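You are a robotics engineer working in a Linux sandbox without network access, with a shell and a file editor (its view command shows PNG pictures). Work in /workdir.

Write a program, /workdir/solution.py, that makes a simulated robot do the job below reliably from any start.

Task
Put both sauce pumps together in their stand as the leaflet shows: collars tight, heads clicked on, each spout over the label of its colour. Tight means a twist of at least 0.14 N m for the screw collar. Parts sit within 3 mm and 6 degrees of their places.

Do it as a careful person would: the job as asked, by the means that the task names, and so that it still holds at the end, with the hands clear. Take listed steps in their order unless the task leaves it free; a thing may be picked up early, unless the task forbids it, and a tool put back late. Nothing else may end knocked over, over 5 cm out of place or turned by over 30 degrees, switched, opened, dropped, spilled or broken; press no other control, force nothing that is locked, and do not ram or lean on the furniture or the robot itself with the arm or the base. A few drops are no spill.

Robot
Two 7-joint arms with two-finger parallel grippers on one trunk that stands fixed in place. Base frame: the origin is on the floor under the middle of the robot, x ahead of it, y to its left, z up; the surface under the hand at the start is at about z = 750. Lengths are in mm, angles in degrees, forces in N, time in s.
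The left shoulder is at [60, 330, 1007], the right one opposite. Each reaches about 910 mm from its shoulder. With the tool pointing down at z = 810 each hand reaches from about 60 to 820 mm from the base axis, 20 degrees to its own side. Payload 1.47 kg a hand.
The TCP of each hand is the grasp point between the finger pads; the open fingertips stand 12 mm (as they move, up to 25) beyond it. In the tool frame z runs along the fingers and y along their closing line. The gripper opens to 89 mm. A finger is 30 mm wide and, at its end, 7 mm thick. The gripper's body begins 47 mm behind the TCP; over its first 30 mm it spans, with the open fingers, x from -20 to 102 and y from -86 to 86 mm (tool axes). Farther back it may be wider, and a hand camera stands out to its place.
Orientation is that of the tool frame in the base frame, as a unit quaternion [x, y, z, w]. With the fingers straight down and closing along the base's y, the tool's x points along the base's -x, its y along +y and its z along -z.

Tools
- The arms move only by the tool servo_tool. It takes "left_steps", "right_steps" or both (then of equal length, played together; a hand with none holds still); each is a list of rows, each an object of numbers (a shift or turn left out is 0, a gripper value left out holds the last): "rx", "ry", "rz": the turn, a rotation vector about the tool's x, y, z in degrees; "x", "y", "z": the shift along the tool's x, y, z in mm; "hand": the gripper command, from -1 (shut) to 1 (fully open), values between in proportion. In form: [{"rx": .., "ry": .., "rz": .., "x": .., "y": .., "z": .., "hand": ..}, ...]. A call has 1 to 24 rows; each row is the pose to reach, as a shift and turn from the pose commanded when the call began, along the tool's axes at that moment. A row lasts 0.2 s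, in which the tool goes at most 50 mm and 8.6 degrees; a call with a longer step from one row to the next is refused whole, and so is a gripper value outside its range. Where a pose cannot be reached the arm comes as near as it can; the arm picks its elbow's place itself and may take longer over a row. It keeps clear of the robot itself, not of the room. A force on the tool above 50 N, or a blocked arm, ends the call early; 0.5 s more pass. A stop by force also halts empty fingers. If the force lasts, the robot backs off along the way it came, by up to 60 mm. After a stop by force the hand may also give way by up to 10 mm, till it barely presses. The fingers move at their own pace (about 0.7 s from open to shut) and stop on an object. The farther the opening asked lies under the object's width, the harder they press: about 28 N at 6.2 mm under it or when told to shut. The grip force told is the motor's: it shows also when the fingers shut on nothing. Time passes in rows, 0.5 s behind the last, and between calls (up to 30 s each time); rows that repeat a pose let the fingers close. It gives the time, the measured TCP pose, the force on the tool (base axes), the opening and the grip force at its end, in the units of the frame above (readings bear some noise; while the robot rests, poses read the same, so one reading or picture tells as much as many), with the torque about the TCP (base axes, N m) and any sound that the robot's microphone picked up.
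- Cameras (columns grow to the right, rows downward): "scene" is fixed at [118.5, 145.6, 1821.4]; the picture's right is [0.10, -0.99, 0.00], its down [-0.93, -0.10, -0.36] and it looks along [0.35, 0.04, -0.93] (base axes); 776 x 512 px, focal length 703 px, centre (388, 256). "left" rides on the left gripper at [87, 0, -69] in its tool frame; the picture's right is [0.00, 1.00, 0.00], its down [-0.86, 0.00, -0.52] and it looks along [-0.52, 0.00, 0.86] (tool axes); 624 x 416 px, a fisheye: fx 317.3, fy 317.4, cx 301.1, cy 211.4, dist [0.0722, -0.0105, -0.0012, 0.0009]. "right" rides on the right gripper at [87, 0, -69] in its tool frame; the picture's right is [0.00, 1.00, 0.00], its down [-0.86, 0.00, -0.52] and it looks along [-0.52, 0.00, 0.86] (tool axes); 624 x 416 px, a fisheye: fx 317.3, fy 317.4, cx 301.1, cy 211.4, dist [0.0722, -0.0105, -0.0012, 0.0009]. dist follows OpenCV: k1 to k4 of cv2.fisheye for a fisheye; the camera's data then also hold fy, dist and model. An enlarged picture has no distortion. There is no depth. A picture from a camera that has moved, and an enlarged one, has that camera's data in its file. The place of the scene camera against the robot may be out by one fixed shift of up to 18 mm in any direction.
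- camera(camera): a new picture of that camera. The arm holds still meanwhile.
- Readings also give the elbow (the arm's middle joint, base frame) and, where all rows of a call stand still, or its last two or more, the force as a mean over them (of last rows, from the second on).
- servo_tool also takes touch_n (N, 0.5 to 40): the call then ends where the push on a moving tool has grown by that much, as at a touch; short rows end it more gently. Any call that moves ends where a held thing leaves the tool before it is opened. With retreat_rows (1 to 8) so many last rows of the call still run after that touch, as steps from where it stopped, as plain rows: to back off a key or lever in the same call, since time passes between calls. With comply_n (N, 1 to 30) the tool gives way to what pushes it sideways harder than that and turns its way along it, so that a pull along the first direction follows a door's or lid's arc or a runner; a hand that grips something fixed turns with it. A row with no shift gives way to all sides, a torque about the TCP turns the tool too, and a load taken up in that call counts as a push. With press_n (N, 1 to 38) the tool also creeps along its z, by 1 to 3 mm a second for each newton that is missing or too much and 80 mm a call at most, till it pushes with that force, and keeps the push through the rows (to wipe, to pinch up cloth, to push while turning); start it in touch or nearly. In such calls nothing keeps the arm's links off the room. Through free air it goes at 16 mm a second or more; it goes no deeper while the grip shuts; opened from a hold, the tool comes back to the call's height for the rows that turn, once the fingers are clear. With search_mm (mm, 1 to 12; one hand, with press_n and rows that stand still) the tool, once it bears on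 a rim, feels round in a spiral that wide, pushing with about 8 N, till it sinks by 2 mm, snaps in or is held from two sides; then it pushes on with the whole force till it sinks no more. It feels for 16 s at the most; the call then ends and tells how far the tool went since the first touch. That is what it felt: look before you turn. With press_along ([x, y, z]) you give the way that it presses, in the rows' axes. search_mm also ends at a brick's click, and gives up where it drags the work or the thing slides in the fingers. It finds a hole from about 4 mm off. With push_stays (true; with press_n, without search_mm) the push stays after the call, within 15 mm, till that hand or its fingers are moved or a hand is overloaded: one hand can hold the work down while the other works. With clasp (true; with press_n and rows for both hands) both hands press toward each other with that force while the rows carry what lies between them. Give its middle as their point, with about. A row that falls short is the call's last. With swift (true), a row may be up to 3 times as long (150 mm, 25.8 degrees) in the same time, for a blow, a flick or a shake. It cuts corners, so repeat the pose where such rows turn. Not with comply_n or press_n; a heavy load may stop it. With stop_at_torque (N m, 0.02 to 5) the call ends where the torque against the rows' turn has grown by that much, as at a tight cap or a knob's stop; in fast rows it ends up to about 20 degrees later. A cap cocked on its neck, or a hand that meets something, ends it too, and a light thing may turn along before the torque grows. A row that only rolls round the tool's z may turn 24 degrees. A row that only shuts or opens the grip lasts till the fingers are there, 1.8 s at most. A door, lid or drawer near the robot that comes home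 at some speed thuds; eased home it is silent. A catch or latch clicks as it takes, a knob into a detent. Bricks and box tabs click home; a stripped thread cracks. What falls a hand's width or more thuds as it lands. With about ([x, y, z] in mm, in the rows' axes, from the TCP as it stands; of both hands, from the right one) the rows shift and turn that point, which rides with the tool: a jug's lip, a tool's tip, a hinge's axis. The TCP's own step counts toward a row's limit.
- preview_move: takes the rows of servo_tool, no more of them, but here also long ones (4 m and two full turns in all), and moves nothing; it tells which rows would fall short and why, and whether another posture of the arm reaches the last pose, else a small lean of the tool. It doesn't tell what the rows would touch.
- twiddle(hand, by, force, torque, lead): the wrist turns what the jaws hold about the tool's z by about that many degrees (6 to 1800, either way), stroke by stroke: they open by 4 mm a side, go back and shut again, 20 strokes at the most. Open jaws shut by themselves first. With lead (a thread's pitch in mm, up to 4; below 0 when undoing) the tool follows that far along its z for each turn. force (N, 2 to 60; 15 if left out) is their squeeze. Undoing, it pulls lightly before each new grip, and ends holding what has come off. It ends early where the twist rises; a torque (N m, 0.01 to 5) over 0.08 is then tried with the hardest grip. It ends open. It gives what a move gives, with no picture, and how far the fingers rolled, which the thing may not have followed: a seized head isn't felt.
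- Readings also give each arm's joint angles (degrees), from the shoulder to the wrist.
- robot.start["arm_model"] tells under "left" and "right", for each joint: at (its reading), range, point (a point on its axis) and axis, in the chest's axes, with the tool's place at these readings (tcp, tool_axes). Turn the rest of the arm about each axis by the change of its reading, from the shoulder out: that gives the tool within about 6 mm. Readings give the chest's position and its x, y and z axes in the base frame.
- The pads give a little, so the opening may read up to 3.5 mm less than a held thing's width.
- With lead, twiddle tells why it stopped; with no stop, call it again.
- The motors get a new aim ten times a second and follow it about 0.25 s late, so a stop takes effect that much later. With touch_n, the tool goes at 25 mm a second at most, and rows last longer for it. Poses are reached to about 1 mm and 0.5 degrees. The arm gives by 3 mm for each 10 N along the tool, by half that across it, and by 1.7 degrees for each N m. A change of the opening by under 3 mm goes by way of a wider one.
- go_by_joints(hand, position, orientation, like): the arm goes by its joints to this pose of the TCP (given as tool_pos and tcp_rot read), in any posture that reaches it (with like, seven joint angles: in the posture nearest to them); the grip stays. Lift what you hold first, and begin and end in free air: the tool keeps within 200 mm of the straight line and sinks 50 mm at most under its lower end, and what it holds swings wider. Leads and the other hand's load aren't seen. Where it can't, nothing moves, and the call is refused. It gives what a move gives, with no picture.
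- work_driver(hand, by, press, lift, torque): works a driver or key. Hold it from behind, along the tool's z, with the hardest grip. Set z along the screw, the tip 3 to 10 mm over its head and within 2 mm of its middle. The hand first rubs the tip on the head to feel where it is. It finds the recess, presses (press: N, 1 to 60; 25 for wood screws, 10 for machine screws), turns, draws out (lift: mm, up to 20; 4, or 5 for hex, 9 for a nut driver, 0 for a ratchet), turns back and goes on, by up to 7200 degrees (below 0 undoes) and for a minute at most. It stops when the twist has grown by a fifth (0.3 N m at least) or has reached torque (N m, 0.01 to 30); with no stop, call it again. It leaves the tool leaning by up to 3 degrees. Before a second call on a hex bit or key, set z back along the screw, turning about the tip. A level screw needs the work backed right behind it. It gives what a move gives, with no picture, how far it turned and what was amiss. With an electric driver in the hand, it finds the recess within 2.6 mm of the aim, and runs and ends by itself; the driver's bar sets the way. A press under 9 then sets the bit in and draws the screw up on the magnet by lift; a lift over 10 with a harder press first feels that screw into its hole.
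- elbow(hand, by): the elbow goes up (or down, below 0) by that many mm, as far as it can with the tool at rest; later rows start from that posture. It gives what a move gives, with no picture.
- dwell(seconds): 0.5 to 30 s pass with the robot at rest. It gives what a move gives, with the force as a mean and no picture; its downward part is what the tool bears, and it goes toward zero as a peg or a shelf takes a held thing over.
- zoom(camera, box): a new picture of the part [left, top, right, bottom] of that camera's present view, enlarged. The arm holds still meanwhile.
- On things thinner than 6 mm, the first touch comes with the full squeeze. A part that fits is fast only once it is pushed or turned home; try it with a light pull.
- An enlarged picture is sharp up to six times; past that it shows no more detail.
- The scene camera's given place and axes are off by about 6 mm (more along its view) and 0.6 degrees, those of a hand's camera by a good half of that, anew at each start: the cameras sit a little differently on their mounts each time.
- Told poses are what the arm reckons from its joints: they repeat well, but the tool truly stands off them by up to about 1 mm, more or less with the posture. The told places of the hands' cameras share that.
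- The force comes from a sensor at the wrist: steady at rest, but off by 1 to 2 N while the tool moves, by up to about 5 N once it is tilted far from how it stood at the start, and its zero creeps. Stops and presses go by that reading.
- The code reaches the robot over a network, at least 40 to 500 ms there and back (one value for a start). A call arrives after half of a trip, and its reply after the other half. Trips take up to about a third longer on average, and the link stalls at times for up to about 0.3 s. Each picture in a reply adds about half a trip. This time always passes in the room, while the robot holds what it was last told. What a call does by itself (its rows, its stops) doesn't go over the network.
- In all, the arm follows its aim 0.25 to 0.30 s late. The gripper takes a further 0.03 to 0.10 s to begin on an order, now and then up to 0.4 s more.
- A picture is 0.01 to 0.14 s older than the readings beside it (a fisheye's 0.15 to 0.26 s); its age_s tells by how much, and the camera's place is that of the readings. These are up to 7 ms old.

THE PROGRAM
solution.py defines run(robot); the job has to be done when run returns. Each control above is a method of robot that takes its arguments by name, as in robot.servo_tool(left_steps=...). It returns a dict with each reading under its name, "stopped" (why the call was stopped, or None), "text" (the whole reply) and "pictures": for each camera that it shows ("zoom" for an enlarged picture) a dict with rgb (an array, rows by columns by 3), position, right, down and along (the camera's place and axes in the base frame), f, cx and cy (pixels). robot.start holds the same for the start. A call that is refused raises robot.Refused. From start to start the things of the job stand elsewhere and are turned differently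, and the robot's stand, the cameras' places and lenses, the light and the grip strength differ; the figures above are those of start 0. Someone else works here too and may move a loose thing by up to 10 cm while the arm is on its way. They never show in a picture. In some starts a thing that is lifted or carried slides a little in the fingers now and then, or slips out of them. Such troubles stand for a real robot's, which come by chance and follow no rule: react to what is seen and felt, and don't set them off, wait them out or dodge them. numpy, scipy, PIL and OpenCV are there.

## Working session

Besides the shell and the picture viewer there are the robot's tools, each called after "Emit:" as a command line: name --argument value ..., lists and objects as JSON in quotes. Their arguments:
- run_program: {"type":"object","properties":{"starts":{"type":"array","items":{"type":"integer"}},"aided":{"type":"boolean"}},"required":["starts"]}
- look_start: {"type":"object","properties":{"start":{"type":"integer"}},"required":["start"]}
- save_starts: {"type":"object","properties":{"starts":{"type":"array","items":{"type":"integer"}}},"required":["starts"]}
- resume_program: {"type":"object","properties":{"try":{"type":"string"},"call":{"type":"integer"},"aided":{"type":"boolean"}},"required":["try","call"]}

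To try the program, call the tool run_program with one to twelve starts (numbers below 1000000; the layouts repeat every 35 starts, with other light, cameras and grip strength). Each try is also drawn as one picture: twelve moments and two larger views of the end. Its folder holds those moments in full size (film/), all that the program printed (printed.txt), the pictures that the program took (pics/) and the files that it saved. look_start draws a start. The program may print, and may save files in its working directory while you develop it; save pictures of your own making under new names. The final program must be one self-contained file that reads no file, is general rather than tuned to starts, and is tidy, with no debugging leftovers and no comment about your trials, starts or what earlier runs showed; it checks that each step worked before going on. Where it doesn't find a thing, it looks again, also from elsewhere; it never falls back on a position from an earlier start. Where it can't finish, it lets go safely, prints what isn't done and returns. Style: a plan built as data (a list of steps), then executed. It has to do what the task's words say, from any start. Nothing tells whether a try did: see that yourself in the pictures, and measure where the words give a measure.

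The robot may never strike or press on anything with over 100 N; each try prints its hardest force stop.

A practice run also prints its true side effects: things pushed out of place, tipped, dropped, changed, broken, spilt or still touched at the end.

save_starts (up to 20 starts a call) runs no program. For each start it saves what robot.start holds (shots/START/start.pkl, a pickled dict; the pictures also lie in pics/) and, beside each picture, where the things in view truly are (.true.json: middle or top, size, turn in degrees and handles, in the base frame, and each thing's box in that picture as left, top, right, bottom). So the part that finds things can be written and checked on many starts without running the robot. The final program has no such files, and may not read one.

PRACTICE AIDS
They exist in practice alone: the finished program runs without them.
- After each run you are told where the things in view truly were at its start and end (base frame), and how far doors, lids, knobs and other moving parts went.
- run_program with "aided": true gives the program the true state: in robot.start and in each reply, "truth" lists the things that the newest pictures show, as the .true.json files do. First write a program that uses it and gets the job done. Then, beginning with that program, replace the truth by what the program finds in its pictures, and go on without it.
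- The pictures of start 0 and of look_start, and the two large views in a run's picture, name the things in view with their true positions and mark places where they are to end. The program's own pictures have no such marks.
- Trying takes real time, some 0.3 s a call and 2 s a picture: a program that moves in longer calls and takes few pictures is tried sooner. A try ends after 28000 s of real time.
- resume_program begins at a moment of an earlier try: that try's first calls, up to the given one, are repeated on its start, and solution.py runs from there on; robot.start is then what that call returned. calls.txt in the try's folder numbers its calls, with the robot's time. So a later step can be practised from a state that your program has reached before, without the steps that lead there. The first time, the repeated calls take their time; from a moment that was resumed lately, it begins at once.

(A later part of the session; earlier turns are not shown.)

Emit:
run_program --starts '[106,107,113,114,116,117,125,129,132,133,134,138]' --aided true

```text
start 106: the program ran to its end; ended at 1201 s after 632 calls; force stops 0; side effects: none; picture: runs/028_start106/film.png
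truly, at the start (base frame, mm): pump stand middle [542.0, 77.0, 774.0], turned 34.0 degrees; sauce jar middle [691.0, 389.0, 798.0], turned -30.0 degrees; jar lid middle [525.0, 551.0, 764.0], turned -70.0 degrees; pump barrel middle [640.0, -359.0, 766.0], turned -177.0 degrees; valve ball middle [488.0, 209.0, 757.0], turned 75.0 degrees; pump spring middle [647.0, -197.0, 789.0], turned -49.0 degrees; pump plunger middle [391.0, 31.0, 784.0], turned -136.0 degrees; sauce jar middle [577.0, 288.0, 799.0], turned -96.0 degrees; jar lid middle [410.0, 448.0, 767.0], turned 0.0 degrees; pump barrel middle [677.0, -130.0, 803.0], turned -180.0 degrees; valve ball middle [362.0, -149.0, 757.0], turned 27.0 degrees; pump spring middle [366.0, -27.0, 781.0], turned -55.0 degrees; pump plunger middle [577.0, -163.0, 792.0], turned 150.0 degrees; screw collar middle [485.0, -288.0, 764.0], turned 59.0 degrees; red pump head middle [418.0, -379.0, 762.0], turned 0.0 degrees; screw collar middle [558.0, -354.0, 758.0], turned 27.0 degrees
truly, at the end (base frame, mm): pump stand middle [542.0, 77.0, 774.0], turned 34.0 degrees; sauce jar middle [504.0, 51.0, 802.0], turned -146.0 degrees; jar lid middle [580.0, 103.0, 849.0], turned -147.0 degrees; pump barrel middle [580.0, 103.0, 819.0], turned -58.0 degrees; valve ball middle [504.0, 52.0, 775.0], turned -128.0 degrees; pump spring middle [580.0, 103.0, 806.0], turned -103.0 degrees; pump plunger middle [505.0, 52.0, 871.0], turned 60.0 degrees; sauce jar middle [580.0, 103.0, 802.0], turned -147.0 degrees; jar lid middle [504.0, 52.0, 849.0], turned 33.0 degrees; pump barrel middle [504.0, 52.0, 819.0], turned -148.0 degrees; valve ball middle [580.0, 103.0, 775.0], turned 82.0 degrees; pump spring middle [505.0,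 52.0, 806.0], turned -52.0 degrees; pump plunger middle [580.0, 102.0, 871.0], turned -163.0 degrees; screw collar middle [580.0, 103.0, 868.0], turned 112.0 degrees; red pump head middle [518.0, 33.0, 907.0], turned 35.0 degrees; screw collar middle [504.0, 52.0, 868.0], turned 60.0 degrees
Both pumps are put together.
sim 1201.0 real 1775 cpu 122 calls 632 views 115

start 107: the program ran to its end; ended at 1872 s after 983 calls; force stops 0; side effects: none; picture: runs/028_start107/film.png
truly, at the start (base frame, mm): pump stand middle [656.0, 205.0, 774.0], turned -97.0 degrees; sauce jar middle [729.0, 576.0, 800.0], turned -52.0 degrees; jar lid middle [598.0, 541.0, 767.0], turned 105.0 degrees; pump barrel middle [590.0, -63.0, 811.0], turned -28.0 degrees; valve ball middle [476.0, -155.0, 757.0], turned 75.0 degrees; pump spring middle [514.0, 74.0, 781.0], turned -9.0 degrees; pump plunger middle [538.0, 173.0, 784.0], turned -105.0 degrees; sauce jar middle [703.0, 465.0, 802.0], turned -86.0 degrees; jar lid middle [593.0, 436.0, 767.0], turned -77.0 degrees; pump barrel middle [783.0, -350.0, 766.0], turned 5.0 degrees; valve ball middle [764.0, -81.0, 757.0], turned -24.0 degrees; pump spring middle [646.0, 56.0, 781.0], turned -100.0 degrees; pump plunger middle [655.0, -284.0, 758.0], turned 176.0 degrees; screw collar middle [784.0, 190.0, 758.0], turned 81.0 degrees; red pump head middle [571.0, -318.0, 762.0], turned 55.0 degrees; screw collar middle [472.0, -83.0, 762.0], turned 120.0 degrees
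truly, at the end (base frame, mm): pump stand middle [656.0, 205.0, 774.0], turned -97.0 degrees; sauce jar middle [649.0, 159.0, 802.0], turned -98.0 degrees; jar lid middle [662.0, 250.0, 849.0], turned 81.0 degrees; pump barrel middle [662.0, 250.0, 819.0], turned -101.0 degrees; valve ball middle [662.0, 250.0, 775.0], turned -127.0 degrees; pump spring middle [662.0, 249.0, 806.0], turned -11.0 degrees; pump plunger middle [662.0, 249.0, 871.0], turned -75.0 degrees; sauce jar middle [662.0, 251.0, 802.0], turned -98.0 degrees; jar lid middle [649.0, 159.0, 849.0], turned -99.0 degrees; pump barrel middle [650.0, 159.0, 819.0], turned -9.0 degrees; pump spring middle [649.0, 159.0, 807.0], turned -41.0 degrees; pump plunger middle [650.0, 160.0, 872.0], turned 20.0 degrees; screw collar middle [650.0, 159.0, 868.0], turned 168.0 degrees; red pump head middle [639.0, 252.0, 906.0], turned -98.0 degrees; screw collar middle [662.0, 250.0, 868.0], turned -163.0 degrees; green pump head middle [627.0, 163.0, 907.0], turned -98.0 degrees
While trying to fit the barrel of the red pump: the barrel slipped out of the fingers.
While trying to fit the collar of the green pump: the fingers did not close well on the collar.
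While trying to fit the collar of the green pump: the fingers did not get round the collar.
Both pumps are put together.
sim 1871.8 real 2614 cpu 311 calls 983 views 189

start 113: the program ran to its end; ended at 1507 s after 731 calls; force stops 0; side effects: none; picture: runs/028_start113/film.png
truly, at the start (base frame, mm): pump stand middle [616.0, 150.0, 774.0], turned -95.0 degrees; sauce jar middle [636.0, 369.0, 802.0], turned 165.0 degrees; jar lid middle [477.0, 479.0, 767.0], turned 54.0 degrees; pump barrel middle [472.0, 118.0, 803.0], turned 115.0 degrees; valve ball middle [558.0, 6.0, 757.0], turned 116.0 degrees; pump spring middle [585.0, -327.0, 781.0], turned -140.0 degrees; pump plunger middle [649.0, -321.0, 784.0], turned 19.0 degrees; sauce jar middle [456.0, 222.0, 794.0], turned -16.0 degrees; jar lid middle [497.0, 355.0, 767.0], turned -178.0 degrees; pump barrel middle [555.0, -210.0, 811.0], turned 110.0 degrees; valve ball middle [690.0, -73.0, 765.0], turned 132.0 degrees; pump spring middle [543.0, -274.0, 789.0], turned 3.0 degrees; pump plunger middle [422.0, -216.0, 784.0], turned 56.0 degrees; screw collar middle [736.0, 78.0, 758.0], turned 11.0 degrees; red pump head middle [550.0, -151.0, 770.0], turned -96.0 degrees; screw collar middle [759.0, -133.0, 758.0], turned -133.0 degrees
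truly, at the end (base frame, mm): pump stand middle [616.0, 150.0, 774.0], turned -95.0 degrees; sauce jar middle [612.0, 104.0, 802.0], turned 84.0 degrees; jar lid middle [613.0, 105.0, 849.0], turned -96.0 degrees; pump barrel middle [620.0, 196.0, 819.0], turned 84.0 degrees; valve ball middle [620.0, 196.0, 775.0], turned -41.0 degrees; pump spring middle [613.0, 105.0, 806.0], turned -61.0 degrees; pump plunger middle [613.0, 105.0, 871.0], turned -86.0 degrees; sauce jar middle [620.0, 196.0, 802.0], turned -96.0 degrees; jar lid middle [621.0, 196.0, 849.0], turned 83.0 degrees; pump barrel middle [613.0, 105.0, 819.0], turned 83.0 degrees; valve ball middle [613.0, 105.0, 775.0], turned 42.0 degrees; pump spring middle [620.0, 196.0, 806.0], turned 167.0 degrees; pump plunger middle [620.0, 197.0, 871.0], turned 96.0 degrees; screw collar middle [620.0, 196.0, 868.0], turned 50.0 degrees; red pump head middle [597.0, 199.0, 906.0], turned -95.0 degrees; screw collar middle [613.0, 105.0, 868.0], turned -6.0 degrees
While trying to fit the lid of the red pump: the lid slipped out of the fingers.
While trying to fit the spring of the red pump: the spring slipped out of the fingers.
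Both pumps are put together.
sim 1507.0 real 2098 cpu 151 calls 731 views 135

start 114: the program ran to its end; ended at 2025 s after 982 calls; force stops 0; side effects: none; picture: runs/028_start114/film.png
truly, at the start (base frame, mm): pump stand middle [552.0, 82.0, 774.0], turned -92.0 degrees; sauce jar middle [424.0, 462.0, 802.0], turned -104.0 degrees; jar lid middle [556.0, 514.0, 764.0], turned -42.0 degrees; pump barrel middle [480.0, -187.0, 811.0], turned 62.0 degrees; valve ball middle [659.0, -379.0, 757.0], turned 4.0 degrees; pump spring middle [667.0, 80.0, 781.0], turned 54.0 degrees; pump plunger middle [451.0, 91.0, 784.0], turned 88.0 degrees; sauce jar middle [628.0, 362.0, 802.0], turned -48.0 degrees; jar lid middle [421.0, 311.0, 767.0], turned 37.0 degrees; pump barrel middle [619.0, -131.0, 811.0], turned -164.0 degrees; valve ball middle [470.0, -240.0, 765.0], turned -59.0 degrees; pump spring middle [662.0, -343.0, 759.0], turned 87.0 degrees; pump plunger middle [403.0, -225.0, 792.0], turned -141.0 degrees; screw collar middle [666.0, -34.0, 758.0], turned -175.0 degrees; red pump head middle [434.0, 10.0, 762.0], turned -151.0 degrees; screw collar middle [736.0, -170.0, 758.0], turned -26.0 degrees
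truly, at the end (base frame, mm): pump stand middle [552.0, 82.0, 774.0], turned -92.0 degrees; sauce jar middle [551.0, 36.0, 802.0], turned -93.0 degrees; jar lid middle [551.0, 36.0, 849.0], turned -94.0 degrees; pump barrel middle [554.0, 128.0, 819.0], turned 87.0 degrees; valve ball middle [554.0, 128.0, 775.0], turned -162.0 degrees; pump spring middle [554.0, 128.0, 806.0], turned 110.0 degrees; pump plunger middle [551.0, 36.0, 871.0], turned 114.0 degrees; sauce jar middle [554.0, 128.0, 802.0], turned -93.0 degrees; jar lid middle [554.0, 128.0, 849.0], turned 86.0 degrees; pump barrel middle [551.0, 36.0, 819.0], turned -3.0 degrees; valve ball middle [551.0, 36.0, 775.0], turned 57.0 degrees; pump spring middle [551.0, 36.0, 806.0], turned -99.0 degrees; pump plunger middle [553.0, 129.0, 871.0], turned 112.0 degrees; screw collar middle [551.0, 36.0, 868.0], turned 152.0 degrees; red pump head middle [530.0, 129.0, 906.0], turned -92.0 degrees; screw collar middle [554.0, 128.0, 868.0], turned 1.0 degrees
While trying to fit the spring of the green pump: no spring is in sight that can be taken.
While trying to fit the spring of the green pump: no spring is in sight that can be taken.
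Both pumps are put together.
sim 2024.5 real 3443 cpu 830 calls 982 views 221

start 116: the program ran to its end; ended at 1215 s after 592 calls; force stops 0; side effects: none; picture: runs/028_start116/film.png
truly, at the start (base frame, mm): pump stand middle [561.0, 222.0, 774.0], turned 94.0 degrees; sauce jar middle [486.0, 612.0, 802.0], turned -176.0 degrees; jar lid middle [344.0, 580.0, 767.0], turned 15.0 degrees; pump barrel middle [588.0, -155.0, 811.0], turned 136.0 degrees; valve ball middle [381.0, 227.0, 757.0], turned -25.0 degrees; pump spring middle [468.0, -280.0, 781.0], turned -163.0 degrees; pump plunger middle [445.0, 314.0, 784.0], turned 91.0 degrees; sauce jar middle [692.0, 530.0, 794.0], turned 24.0 degrees; jar lid middle [435.0, 410.0, 767.0], turned 98.0 degrees; pump barrel middle [605.0, 84.0, 803.0], turned 90.0 degrees; valve ball middle [493.0, -80.0, 765.0], turned 32.0 degrees; pump spring middle [643.0, 8.0, 759.0], turned 89.0 degrees; pump plunger middle [373.0, 176.0, 784.0], turned 121.0 degrees; screw collar middle [377.0, 282.0, 758.0], turned -76.0 degrees; red pump head middle [327.0, -68.0, 762.0], turned 176.0 degrees; screw collar middle [561.0, -225.0, 758.0], turned 90.0 degrees
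truly, at the end (base frame, mm): pump stand middle [561.0, 222.0, 774.0], turned 94.0 degrees; sauce jar middle [559.0, 268.0, 802.0], turned 93.0 degrees; jar lid middle [564.0, 176.0, 849.0], turned 92.0 degrees; pump barrel middle [559.0, 268.0, 819.0], turned -88.0 degrees; valve ball middle [564.0, 177.0, 775.0], turned -28.0 degrees; pump spring middle [564.0, 177.0, 806.0], turned 112.0 degrees; pump plunger middle [559.0, 268.0, 871.0], turned -101.0 degrees; sauce jar middle [564.0, 176.0, 802.0], turned 93.0 degrees; jar lid middle [558.0, 268.0, 849.0], turned 92.0 degrees; pump barrel middle [564.0, 177.0, 819.0], turned -87.0 degrees; valve ball middle [559.0, 268.0, 775.0], turned -33.0 degrees; pump spring middle [559.0, 268.0, 806.0], turned -87.0 degrees; pump plunger middle [564.0, 177.0, 871.0], turned -43.0 degrees; screw collar middle [564.0, 177.0, 868.0], turned 107.0 degrees; red pump head middle [587.0, 178.0, 907.0], turned 94.0 degrees; screw collar middle [559.0, 268.0, 868.0], turned -163.0 degrees
Both pumps are put together.
sim 1214.9 real 1884 cpu 121 calls 592 views 107

start 117: the program ran to its end; ended at 1211 s after 592 calls; force stops 0; side effects: none; picture: runs/028_start117/film.png
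truly, at the start (base frame, mm): pump stand middle [645.0, 147.0, 774.0], turned -108.0 degrees; sauce jar middle [537.0, 558.0, 798.0], turned 85.0 degrees; jar lid middle [492.0, 180.0, 759.0], turned -154.0 degrees; pump barrel middle [528.0, -340.0, 803.0], turned 121.0 degrees; valve ball middle [458.0, 82.0, 757.0], turned 79.0 degrees; pump spring middle [709.0, 5.0, 781.0], turned -24.0 degrees; pump plunger middle [416.0, -231.0, 784.0], turned 34.0 degrees; sauce jar middle [759.0, 440.0, 794.0], turned 73.0 degrees; jar lid middle [466.0, 283.0, 760.0], turned 91.0 degrees; pump barrel middle [443.0, 28.0, 803.0], turned -76.0 degrees; valve ball middle [480.0, -76.0, 765.0], turned 72.0 degrees; pump spring middle [682.0, -82.0, 789.0], turned 71.0 degrees; pump plunger middle [690.0, -346.0, 784.0], turned 126.0 degrees; screw collar middle [452.0, -338.0, 758.0], turned 118.0 degrees; red pump head middle [442.0, -78.0, 770.0], turned 179.0 degrees; screw collar middle [630.0, -294.0, 762.0], turned 19.0 degrees
truly, at the end (base frame, mm): pump stand middle [645.0, 147.0, 774.0], turned -108.0 degrees; sauce jar middle [659.0, 191.0, 802.0], turned 71.0 degrees; jar lid middle [660.0, 191.0, 849.0], turned 70.0 degrees; pump barrel middle [631.0, 104.0, 819.0], turned 70.0 degrees; valve ball middle [660.0, 191.0, 775.0], turned 92.0 degrees; pump spring middle [660.0, 191.0, 806.0], turned 17.0 degrees; pump plunger middle [660.0, 191.0, 871.0], turned -107.0 degrees; sauce jar middle [630.0, 104.0, 802.0], turned -109.0 degrees; jar lid middle [631.0, 104.0, 849.0], turned 70.0 degrees; pump barrel middle [660.0, 191.0, 819.0], turned -18.0 degrees; valve ball middle [631.0, 104.0, 775.0], turned 166.0 degrees; pump spring middle [631.0, 104.0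, 806.0], turned 131.0 degrees; pump plunger middle [630.0, 104.0, 871.0], turned 29.0 degrees; screw collar middle [631.0, 104.0, 868.0], turned 113.0 degrees; red pump head middle [638.0, 198.0, 907.0], turned -109.0 degrees; screw collar middle [660.0, 191.0, 868.0], turned 161.0 degrees
Both pumps are put together.
sim 1210.8 real 1723 cpu 105 calls 592 views 107

start 125: the program ran to its end; ended at 1660 s after 820 calls; force stops 0; side effects: none; picture: runs/028_start125/film.png
truly, at the start (base frame, mm): pump stand middle [371.0, 465.0, 774.0], turned 54.0 degrees; sauce jar middle [21.0, 730.0, 802.0], turned 176.0 degrees; jar lid middle [245.0, 900.0, 759.0], turned -152.0 degrees; pump barrel middle [639.0, 450.0, 803.0], turned 173.0 degrees; valve ball middle [542.0, 306.0, 765.0], turned 136.0 degrees; pump spring middle [480.0, 234.0, 789.0], turned -22.0 degrees; pump plunger middle [328.0, 613.0, 784.0], turned 20.0 degrees; sauce jar middle [258.0, 711.0, 802.0], turned 52.0 degrees; jar lid middle [175.0, 585.0, 765.0], turned 110.0 degrees; pump barrel middle [761.0, 236.0, 803.0], turned 49.0 degrees; valve ball middle [520.0, 396.0, 765.0], turned -163.0 degrees; pump spring middle [443.0, 255.0, 789.0], turned 175.0 degrees; pump plunger middle [708.0, 335.0, 792.0], turned -6.0 degrees; screw collar middle [488.0, 580.0, 758.0], turned -147.0 degrees; red pump head middle [398.0, 318.0, 770.0], turned -64.0 degrees; screw collar middle [714.0, 186.0, 758.0], turned -62.0 degrees
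truly, at the end (base frame, mm): pump stand middle [371.0, 465.0, 774.0], turned 54.0 degrees; sauce jar middle [399.0, 502.0, 802.0], turned 53.0 degrees; jar lid middle [344.0, 428.0, 849.0], turned 52.0 degrees; pump barrel middle [343.0, 428.0, 819.0], turned -37.0 degrees; valve ball middle [343.0, 428.0, 775.0], turned 19.0 degrees; pump spring middle [343.0, 429.0, 806.0], turned 143.0 degrees; pump plunger middle [343.0, 428.0, 871.0], turned 179.0 degrees; sauce jar middle [344.0, 428.0, 802.0], turned -127.0 degrees; jar lid middle [398.0, 502.0, 849.0], turned -128.0 degrees; pump barrel middle [398.0, 502.0, 819.0], turned 53.0 degrees; valve ball middle [398.0, 502.0, 775.0], turned -103.0 degrees; pump spring middle [397.0, 502.0, 806.0], turned -132.0 degrees; pump plunger middle [398.0, 503.0, 871.0], turned -163.0 degrees; screw collar middle [398.0, 502.0, 868.0], turned 40.0 degrees; red pump head middle [362.0, 415.0, 906.0], turned 53.0 degrees; screw collar middle [343.0, 428.0, 868.0], turned -24.0 degrees
While trying to fit the jar of the green pump: no jar is in sight that can be taken.
While trying to fit the jar of the green pump: the jar slipped out of the fingers.
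While trying to fit the lid of the green pump: the lid is not where it was thought to be.
While trying to fit the barrel of the red pump: the barrel slipped out of the fingers.
Both pumps are put together.
sim 1659.7 real 2572 cpu 350 calls 820 views 172

start 129: the program ran to its end; ended at 1227 s after 647 calls; force stops 0; side effects: none; picture: runs/028_start129/film.png
truly, at the start (base frame, mm): pump stand middle [644.0, 309.0, 774.0], turned -87.0 degrees; sauce jar middle [528.0, 545.0, 802.0], turned 131.0 degrees; jar lid middle [546.0, 669.0, 767.0], turned -87.0 degrees; pump barrel middle [773.0, 27.0, 803.0], turned 44.0 degrees; valve ball middle [612.0, -187.0, 757.0], turned -179.0 degrees; pump spring middle [708.0, -18.0, 789.0], turned 149.0 degrees; pump plunger middle [494.0, -142.0, 784.0], turned 6.0 degrees; sauce jar middle [782.0, 584.0, 798.0], turned -157.0 degrees; jar lid middle [514.0, 303.0, 759.0], turned -155.0 degrees; pump barrel middle [664.0, 72.0, 811.0], turned 123.0 degrees; valve ball middle [513.0, -98.0, 765.0], turned -4.0 degrees; pump spring middle [580.0, -2.0, 789.0], turned 63.0 degrees; pump plunger middle [562.0, -87.0, 792.0], turned -19.0 degrees; screw collar middle [612.0, 162.0, 758.0], turned 125.0 degrees; red pump head middle [498.0, 11.0, 770.0], turned 164.0 degrees; screw collar middle [690.0, -180.0, 758.0], turned -110.0 degrees
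truly, at the end (base frame, mm): pump stand middle [644.0, 309.0, 774.0], turned -87.0 degrees; sauce jar middle [642.0, 354.0, 802.0], turned 93.0 degrees; jar lid middle [642.0, 354.0, 849.0], turned -88.0 degrees; pump barrel middle [647.0, 264.0, 819.0], turned 2.0 degrees; valve ball middle [647.0, 264.0, 775.0], turned -36.0 degrees; pump spring middle [647.0, 264.0, 806.0], turned 123.0 degrees; pump plunger middle [641.0, 355.0, 871.0], turned -126.0 degrees; sauce jar middle [647.0, 263.0, 802.0], turned 93.0 degrees; jar lid middle [647.0, 263.0, 849.0], turned -88.0 degrees; pump barrel middle [642.0, 355.0, 819.0], turned 3.0 degrees; valve ball middle [642.0, 355.0, 775.0], turned -119.0 degrees; pump spring middle [641.0, 355.0, 806.0], turned -99.0 degrees; pump plunger middle [648.0, 264.0, 871.0], turned -166.0 degrees; screw collar middle [642.0, 355.0, 868.0], turned -52.0 degrees; red pump head middle [618.0, 353.0, 906.0], turned -86.0 degrees; screw collar middle [647.0, 264.0, 868.0], turned -153.0 degrees
Both pumps are put together.
sim 1227.2 real 1886 cpu 129 calls 647 views 123

start 132: the program ran to its end; ended at 1656 s after 717 calls; force stops 0; side effects: none; picture: runs/028_start132/film.png
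truly, at the start (base frame, mm): pump stand middle [541.0, 182.0, 774.0], turned -91.0 degrees; sauce jar middle [520.0, 627.0, 799.0], turned 72.0 degrees; jar lid middle [353.0, 557.0, 767.0], turned 9.0 degrees; pump barrel middle [469.0, 42.0, 803.0], turned 27.0 degrees; valve ball middle [350.0, 126.0, 757.0], turned -94.0 degrees; pump spring middle [453.0, -277.0, 759.0], turned -9.0 degrees; pump plunger middle [504.0, 322.0, 784.0], turned 99.0 degrees; sauce jar middle [551.0, 489.0, 802.0], turned -168.0 degrees; jar lid middle [407.0, 251.0, 759.0], turned -102.0 degrees; pump barrel middle [351.0, -76.0, 811.0], turned 40.0 degrees; valve ball middle [507.0, -301.0, 757.0], turned -179.0 degrees; pump spring middle [383.0, 167.0, 781.0], turned 122.0 degrees; pump plunger middle [445.0, 167.0, 784.0], turned 111.0 degrees; screw collar middle [423.0, -286.0, 758.0], turned 8.0 degrees; red pump head middle [404.0, -213.0, 770.0], turned 68.0 degrees; screw collar middle [445.0, -135.0, 766.0], turned 164.0 degrees
truly, at the end (base frame, mm): pump stand middle [541.0, 182.0, 774.0], turned -91.0 degrees; sauce jar middle [540.0, 136.0, 802.0], turned -92.0 degrees; jar lid middle [542.0, 228.0, 849.0], turned -93.0 degrees; pump barrel middle [540.0, 136.0, 819.0], turned 177.0 degrees; valve ball middle [542.0, 227.0, 775.0], turned 107.0 degrees; pump spring middle [540.0, 136.0, 806.0], turned -154.0 degrees; pump plunger middle [542.0, 227.0, 871.0], turned 80.0 degrees; sauce jar middle [542.0, 228.0, 802.0], turned -92.0 degrees; jar lid middle [540.0, 136.0, 849.0], turned -93.0 degrees; pump barrel middle [542.0, 227.0, 819.0], turned -92.0 degrees; valve ball middle [540.0, 136.0, 775.0], turned 105.0 degrees; pump spring middle [542.0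, 227.0, 806.0], turned 146.0 degrees; pump plunger middle [540.0, 136.0, 871.0], turned 5.0 degrees; screw collar middle [540.0, 136.0, 868.0], turned -130.0 degrees; red pump head middle [519.0, 227.0, 907.0], turned -90.0 degrees; screw collar middle [542.0, 227.0, 868.0], turned 62.0 degrees
While trying to fit the jar of the green pump: the jar slipped out of the fingers.
While trying to fit the spring of the green pump: the spring slipped out of the fingers.
Both pumps are put together.
sim 1656.1 real 2150 cpu 174 calls 717 views 136

start 133: the program ran to its end; ended at 1347 s after 717 calls; force stops 0; side effects: none; picture: runs/028_start133/film.png
truly, at the start (base frame, mm): pump stand middle [624.0, 290.0, 774.0], turned -20.0 degrees; sauce jar middle [681.0, 649.0, 799.0], turned -1.0 degrees; jar lid middle [539.0, 619.0, 765.0], turned 172.0 degrees; pump barrel middle [495.0, 108.0, 803.0], turned -175.0 degrees; valve ball middle [785.0, 119.0, 757.0], turned 74.0 degrees; pump spring middle [775.0, 178.0, 781.0], turned -18.0 degrees; pump plunger middle [587.0, -93.0, 792.0], turned -51.0 degrees; sauce jar middle [847.0, 564.0, 794.0], turned 172.0 degrees; jar lid middle [592.0, 486.0, 767.0], turned -24.0 degrees; pump barrel middle [586.0, 128.0, 803.0], turned -65.0 degrees; valve ball middle [701.0, 78.0, 757.0], turned -94.0 degrees; pump spring middle [481.0, 241.0, 781.0], turned 37.0 degrees; pump plunger middle [705.0, 124.0, 784.0], turned -28.0 degrees; screw collar middle [757.0, 6.0, 764.0], turned -35.0 degrees; red pump head middle [457.0, -9.0, 762.0], turned -170.0 degrees; screw collar middle [561.0, 10.0, 766.0], turned -134.0 degrees
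truly, at the end (base frame, mm): pump stand middle [624.0, 290.0, 774.0], turned -20.0 degrees; sauce jar middle [581.0, 305.0, 802.0], turned 159.0 degrees; jar lid middle [667.0, 274.0, 849.0], turned -22.0 degrees; pump barrel middle [667.0, 275.0, 819.0], turned -111.0 degrees; pump spring middle [667.0, 275.0, 806.0], turned 45.0 degrees; pump plunger middle [667.0, 274.0, 871.0], turned 168.0 degrees; sauce jar middle [667.0, 274.0, 802.0], turned -21.0 degrees; jar lid middle [580.0, 305.0, 849.0], turned -22.0 degrees; pump barrel middle [581.0, 305.0, 819.0], turned -23.0 degrees; pump spring middle [581.0, 305.0, 806.0], turned 49.0 degrees; pump plunger middle [581.0, 304.0, 871.0], turned -20.0 degrees; screw collar middle [667.0, 275.0, 868.0], turned 112.0 degrees; red pump head middle [574.0, 283.0, 907.0], turned -20.0 degrees; screw collar middle [581.0, 305.0, 868.0], turned -107.0 degrees; green pump head middle [659.0, 253.0, 906.0], turned -21.0 degrees
While trying to fit the jar of the red pump: the jar is not where it was thought to be.
Both pumps are put together.
sim 1347.1 real 1963 cpu 137 calls 717 views 134

start 134: the program ran to its end; ended at 1419 s after 687 calls; force stops 0; side effects: none; picture: runs/028_start134/film.png
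truly, at the start (base frame, mm): pump stand middle [617.0, 81.0, 774.0], turned -98.0 degrees; sauce jar middle [531.0, 450.0, 802.0], turned -169.0 degrees; jar lid middle [421.0, 408.0, 767.0], turned -64.0 degrees; pump barrel middle [374.0, -248.0, 803.0], turned -78.0 degrees; valve ball middle [466.0, -50.0, 757.0], turned 80.0 degrees; pump spring middle [532.0, -80.0, 781.0], turned 128.0 degrees; pump plunger middle [403.0, -382.0, 784.0], turned -21.0 degrees; sauce jar middle [628.0, 289.0, 802.0], turned 163.0 degrees; jar lid middle [489.0, 235.0, 764.0], turned 12.0 degrees; pump barrel middle [618.0, -400.0, 766.0], turned -95.0 degrees; valve ball middle [533.0, -194.0, 765.0], turned -154.0 degrees; pump spring middle [511.0, -365.0, 781.0], turned -89.0 degrees; pump plunger middle [602.0, -207.0, 792.0], turned -91.0 degrees; screw collar middle [631.0, -91.0, 766.0], turned 135.0 degrees; red pump head middle [479.0, 51.0, 762.0], turned 35.0 degrees; screw collar middle [396.0, -139.0, 766.0], turned 37.0 degrees
truly, at the end (base frame, mm): pump stand middle [617.0, 81.0, 774.0], turned -98.0 degrees; sauce jar middle [623.0, 127.0, 802.0], turned 81.0 degrees; jar lid middle [612.0, 36.0, 849.0], turned -99.0 degrees; pump barrel middle [624.0, 128.0, 819.0], turned -9.0 degrees; valve ball middle [624.0, 128.0, 775.0], turned -109.0 degrees; pump spring middle [624.0, 128.0, 806.0], turned 135.0 degrees; pump plunger middle [623.0, 128.0, 871.0], turned -90.0 degrees; sauce jar middle [611.0, 36.0, 802.0], turned 81.0 degrees; jar lid middle [624.0, 127.0, 849.0], turned -100.0 degrees; pump barrel middle [612.0, 37.0, 819.0], turned -101.0 degrees; valve ball middle [612.0, 37.0, 775.0], turned 44.0 degrees; pump spring middle [612.0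, 37.0, 806.0], turned -68.0 degrees; pump plunger middle [612.0, 37.0, 871.0], turned 108.0 degrees; screw collar middle [612.0, 37.0, 868.0], turned 141.0 degrees; red pump head middle [601.0, 132.0, 907.0], turned -98.0 degrees; screw collar middle [624.0, 128.0, 868.0], turned -112.0 degrees
While trying to fit the barrel of the green pump: the barrel is not where it was thought to be.
While trying to fit the head of the green pump: the green head is not where it was thought to be.
Both pumps are put together.
sim 1419.3 real 2001 cpu 146 calls 687 views 128

start 138: the program ran to its end; ended at 1166 s after 634 calls; force stops 0; side effects: none; picture: runs/028_start138/film.png
truly, at the start (base frame, mm): pump stand middle [599.0, 197.0, 774.0], turned 96.0 degrees; sauce jar middle [626.0, 585.0, 802.0], turned -40.0 degrees; jar lid middle [506.0, 591.0, 767.0], turned -14.0 degrees; pump barrel middle [670.0, -240.0, 766.0], turned 33.0 degrees; valve ball middle [415.0, 42.0, 765.0], turned 86.0 degrees; pump spring middle [413.0, 183.0, 781.0], turned 94.0 degrees; pump plunger middle [510.0, -126.0, 792.0], turned 61.0 degrees; sauce jar middle [584.0, 472.0, 802.0], turned -96.0 degrees; jar lid middle [640.0, 372.0, 759.0], turned -47.0 degrees; pump barrel middle [665.0, 40.0, 803.0], turned 2.0 degrees; valve ball middle [626.0, -57.0, 765.0], turned 91.0 degrees; pump spring middle [435.0, 133.0, 781.0], turned 179.0 degrees; pump plunger middle [558.0, -309.0, 758.0], turned -34.0 degrees; screw collar middle [397.0, -70.0, 766.0], turned -8.0 degrees; red pump head middle [409.0, 263.0, 762.0], turned 125.0 degrees; screw collar middle [531.0, -258.0, 758.0], turned 24.0 degrees
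truly, at the end (base frame, mm): pump stand middle [599.0, 197.0, 774.0], turned 96.0 degrees; sauce jar middle [603.0, 151.0, 802.0], turned -85.0 degrees; jar lid middle [604.0, 151.0, 849.0], turned -86.0 degrees; pump barrel middle [594.0, 243.0, 819.0], turned -85.0 degrees; valve ball middle [603.0, 152.0, 775.0], turned 47.0 degrees; pump spring middle [603.0, 151.0, 806.0], turned 84.0 degrees; pump plunger middle [604.0, 151.0, 871.0], turned 79.0 degrees; sauce jar middle [594.0, 243.0, 802.0], turned -85.0 degrees; jar lid middle [594.0, 243.0, 849.0], turned -86.0 degrees; pump barrel middle [603.0, 152.0, 819.0], turned 4.0 degrees; valve ball middle [594.0, 243.0, 775.0], turned -167.0 degrees; pump spring middle [594.0, 243.0, 806.0], turned -171.0 degrees; pump plunger middle [594.0, 243.0, 871.0], turned 69.0 degrees; screw collar middle [603.0, 152.0, 868.0], turned -145.0 degrees; red pump head middle [626.0, 153.0, 907.0], turned 96.0 degrees; screw collar middle [594.0, 243.0, 868.0], turned 150.0 degrees
Both pumps are put together.
sim 1166.5 real 1778 cpu 133 calls 634 views 118
```

View /workdir/runs/028_start133/film.png

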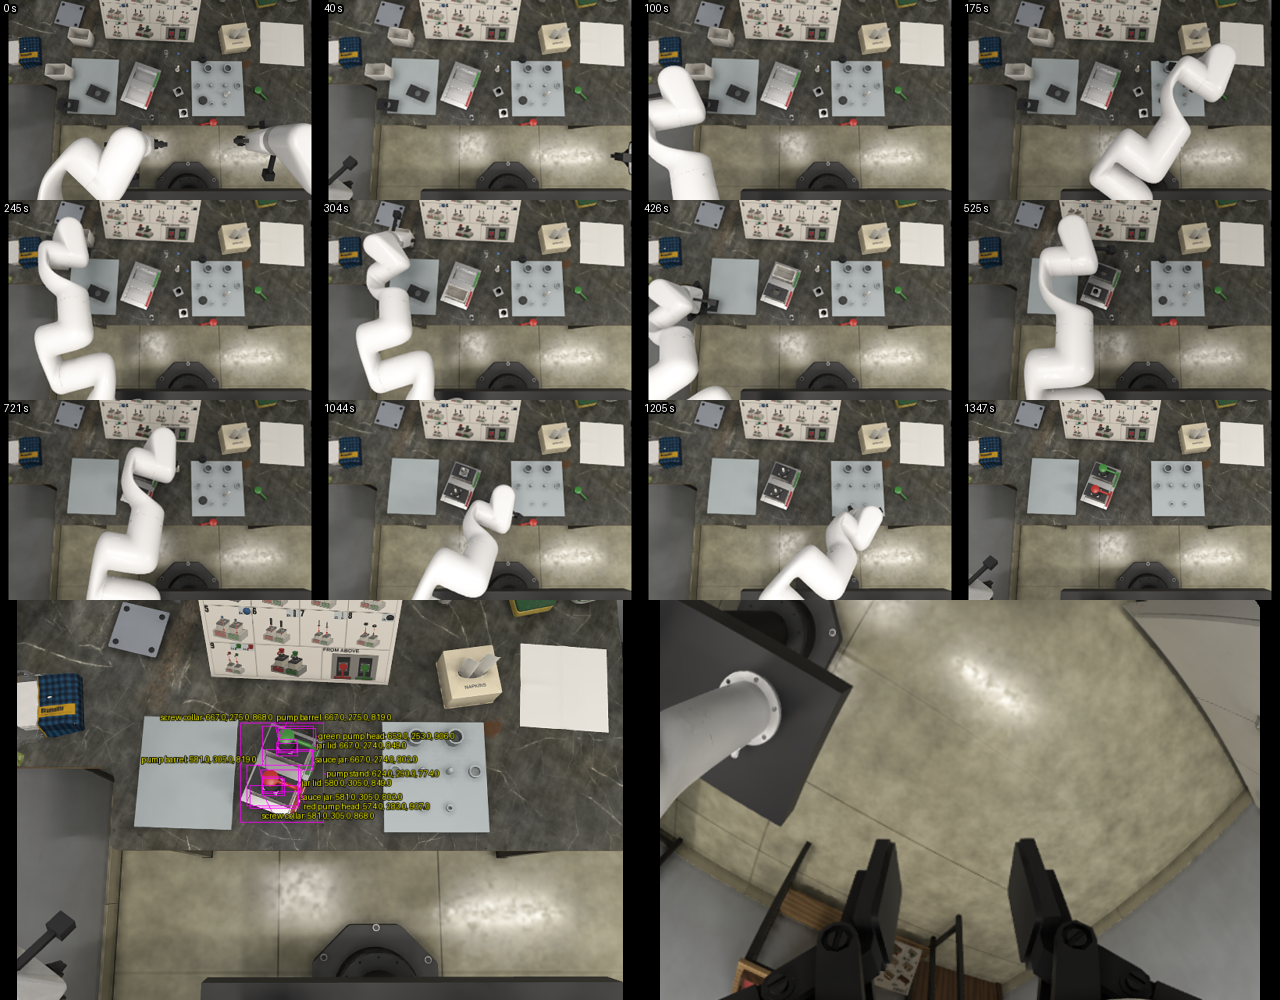

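```bash
cd /workdir; cat lg.sh; grep -n "spring\|scene\|!!" runs/028_start114/log.txt | cut -c1-230 | head -70
```

```text
#!/bin/bash
# lg.sh run from-pattern nlines
sed -e 's/ (left hand): the force on the tool changed by as much as was asked.*/ TOUCH/; s/ (right hand): the force on the tool changed by as much as was asked.*/ TOUCH/; s/servo_tool //; s/truetilt/tt/' runs/$1/log.txt | grep -v '\] gap [0-9.]* \[\]$' | grep -m1 -A${3:-40} -- "$2" | cut -c1-200 | tr -s ' '
2:    54 #34   scene0 10 views: gh:2.5 rh:2.4 bal:2.3 jar:2.3 bal:2.3 lid:2.1 jar:1.9 plu:1.9 bar:1.5 plu:1.4 lid:1.4(t8) col:1.1 col:1.0 bar:1.0 missing {'spring': 2}
6:   198 #87   fit3 v25 closer spring b=1.30>3.89 at [667.   79.8 782.2] tilt 0 err [-0.  -0.2  1.2] truetilt 0
8:   220 #100  fit5 v29 closer spring b=0.67>3.86 at [ 661.7 -343.2  758.5] tilt 90 err [-0.3 -0.2 -0.5] truetilt 90
9:   240 #106  fit6 v31 closer spring b=0.70>3.82 at [ 661.6 -342.8  759.3] tilt 87 err [-0.4  0.2  0.3] truetilt 90
10:   253 #112  fit7 v33 closer spring b=0.69>0.53 at [748.4  -7.7 787.3] tilt 30 err [ 81.4 -87.7   6.3] truetilt 0
11:   253 #112  scene1 18 views: gh:2.2 rh:2.2 jar:2.2 lid:2.2 jar:2.1 bal:1.9 lid:2.1(t6) plu:1.8 bal:1.7 col:1.7 col:2.1 bar:1.9 plu:2.2 spr:3.9 bar:2.3 missing {'spring': 1}
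12:   358 #156  fit8 v47 closer spring b=0.75>0.72 at [892.3 468.5 767.7] tilt 47 err [225.3 388.5 -13.3] truetilt 0
13:   387 #166  fit9 v49 closer spring b=0.68>0.75 at [756.8 -76.  778.6] tilt 53 err [  89.8 -156.    -2.4] truetilt 0
14:   387 #166  scene2 30 views: gh:2.2 rh:2.2 jar:2.2 lid:2.2 jar:2.2 bal:2.1 lid:2.2(t6) plu:1.8 bal:1.9 col:1.9 col:1.6 bar:1.6 plu:1.4 spr:1.4 bar:1.3 missing {'spring': 1}
168:   766 #404  == fit the spring of the red pump
172:   776 #410  pick spring [666.8  79.2 782.4] t1 cost 1.9 left tilt 1 yaw 30 tip [-0. -0. 47.] w18.6
173:   785 #416    fit68 v91 spring b=2.98 d=[-1.1  0.9 -0.4] r=[-0.4  1.9 -0. ] tilt 0.8 err [-1.3  0.1  1. ] truetilt 0
175:   790 #419    fit69 v92 spring b=2.88 d=[ 0.1 -0.1 -0.1] r=[-0.2  0.3  0. ] tilt 1.1 err [-1.2 -0.  -0. ] truetilt 0
179:   798 #424  insert spring red [553.3 127.7 774.8]
180:   804 #429    fit70 v93 held spring b=3.77 d=[-0.4 -0.1  0. ] r=[ 0.1  0.5 -0. ] tilt 0.6 err [-0.3 -0.7  0.1] truetilt 1
183:   809 #433    fit72 v94 held spring b=3.95 d=[ 0.1  0.  -0.2] r=[ 0.2 -0.1 -0. ] tilt 0.0 err [-0.8 -0.3 -0.4] truetilt 1
190:   822 #442  install spring red misfit [-0. -0.  0.  0.  0.  0.]
191:   822 #442  == fit the spring of the green pump
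195:   827 #447  !! While trying to fit the spring of the green pump: no spring is in sight that can be taken.
196:   959 #511  fit76 v115 closer spring b=1.05>1.89 at [592.1 150.3 819.5] tilt 18 err [38.1 21.3 13.5] truetilt 1
197:   977 #517  fit77 v117 closer spring b=0.83>0.91 at [667. 668. 759.] tilt 60 err [113. 539. -47.] truetilt 1
198:   997 #523  fit78 v119 closer spring b=0.67>0.53 at [640.9 613.1 781.5] tilt 1 err [ 86.9 484.1 -24.5] truetilt 1
199:   997 #523  scene3 17 views: gh:2.4 rh:2.2 plu:1.6 col:1.6 col:1.6 plu:1.3 missing {'spring': 1}
200:  1103 #571  fit79 v134 closer spring b=0.80>4.59 at [ 661.4 -343.1  758.8] tilt 88 err [-0.6 -0.1 -0.2] truetilt 90
201:  1122 #581  fit80 v136 closer spring b=0.76>0.69 at [794.5 -33.  785. ] tilt 30 err [ 240.5 -162.   -21. ] truetilt 1
202:  1139 #588  fit81 v138 closer spring b=0.64>0.25 at [491.4   9.7 830.7] tilt 4 err [ -62.6 -119.3   24.7] truetilt 1
203:  1139 #588  scene4 30 views: gh:2.4 rh:2.2 plu:1.6 col:1.6 col:1.6 plu:1.3 missing {'spring': 1}
207:  1143 #592  !! While trying to fit the spring of the green pump: no spring is in sight that can be taken.
208:  1268 #657  fit83 v159 closer spring b=0.81>3.74 at [ 661.7 -343.1  758.7] tilt 89 err [-0.3 -0.1 -0.3] truetilt 90
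209:  1282 #664  fit84 v161 closer spring b=0.77>0.72 at [880.7 464.3 779.4] tilt 48 err [326.7 335.3 -26.6] truetilt 1
210:  1303 #674  fit85 v163 closer spring b=0.74>1.68 at [585.9 162.5 800.3] tilt 83 err [31.9 33.5 -5.7] truetilt 1
211:  1303 #674  scene5 18 views: gh:2.4 rh:2.1 plu:1.7 col:1.5 col:1.5 plu:1.3 missing {'spring': 1}
212:  1398 #718  fit86 v177 closer spring b=0.76>3.89 at [ 661.5 -343.2  759.4] tilt 89 err [-0.5 -0.2  0.4] truetilt 90
213:  1398 #718  scene6 30 views: gh:2.4 rh:2.1 plu:1.7 col:1.5 col:1.5 plu:1.3 spr:3.9(t89) missing {}
214:  1398 #718  pick spring [ 661.5 -343.2  759.4] t89 cost 10.0 right tilt 46 yaw -3 tip [ 4.9  0.  18.6] w18.6
215:  1409 #723    fit87 v178 spring b=4.24 d=[-0.2  0.1 -0.7] r=[0.1 1.6 0.3] tilt 89.8 err [-0.7 -0.1 -0.3] truetilt 90
217:  1416 #726    fit88 v179 spring b=3.50 d=[-0.2 -0.1  0.1] r=[0.  0.3 0.1] tilt 89.6 err [-0.9 -0.3 -0.2] truetilt 90
221:  1424 #731  insert spring green [549.3  36.8 836.8]
222:  1435 #737    fit89 v180 held spring b=3.35 d=[ 0.2 -0.2 -0.3] r=[-0.4 -0.4  0. ] tilt 0.7 err [ 0.2 -0.4  0.5] truetilt 180
225:  1443 #741    fit91 v181 held spring b=4.48 d=[ 0.3 -0.6  0.3] r=[-0.7 -0.   0. ] tilt 0.4 err [ 0.6 -1.   1. ] truetilt 179
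232:  1459 #751  install spring green misfit [ 0.  0.  0. -0.  0. -0.]
375:  2024 #982  !! Both pumps are put together.
```

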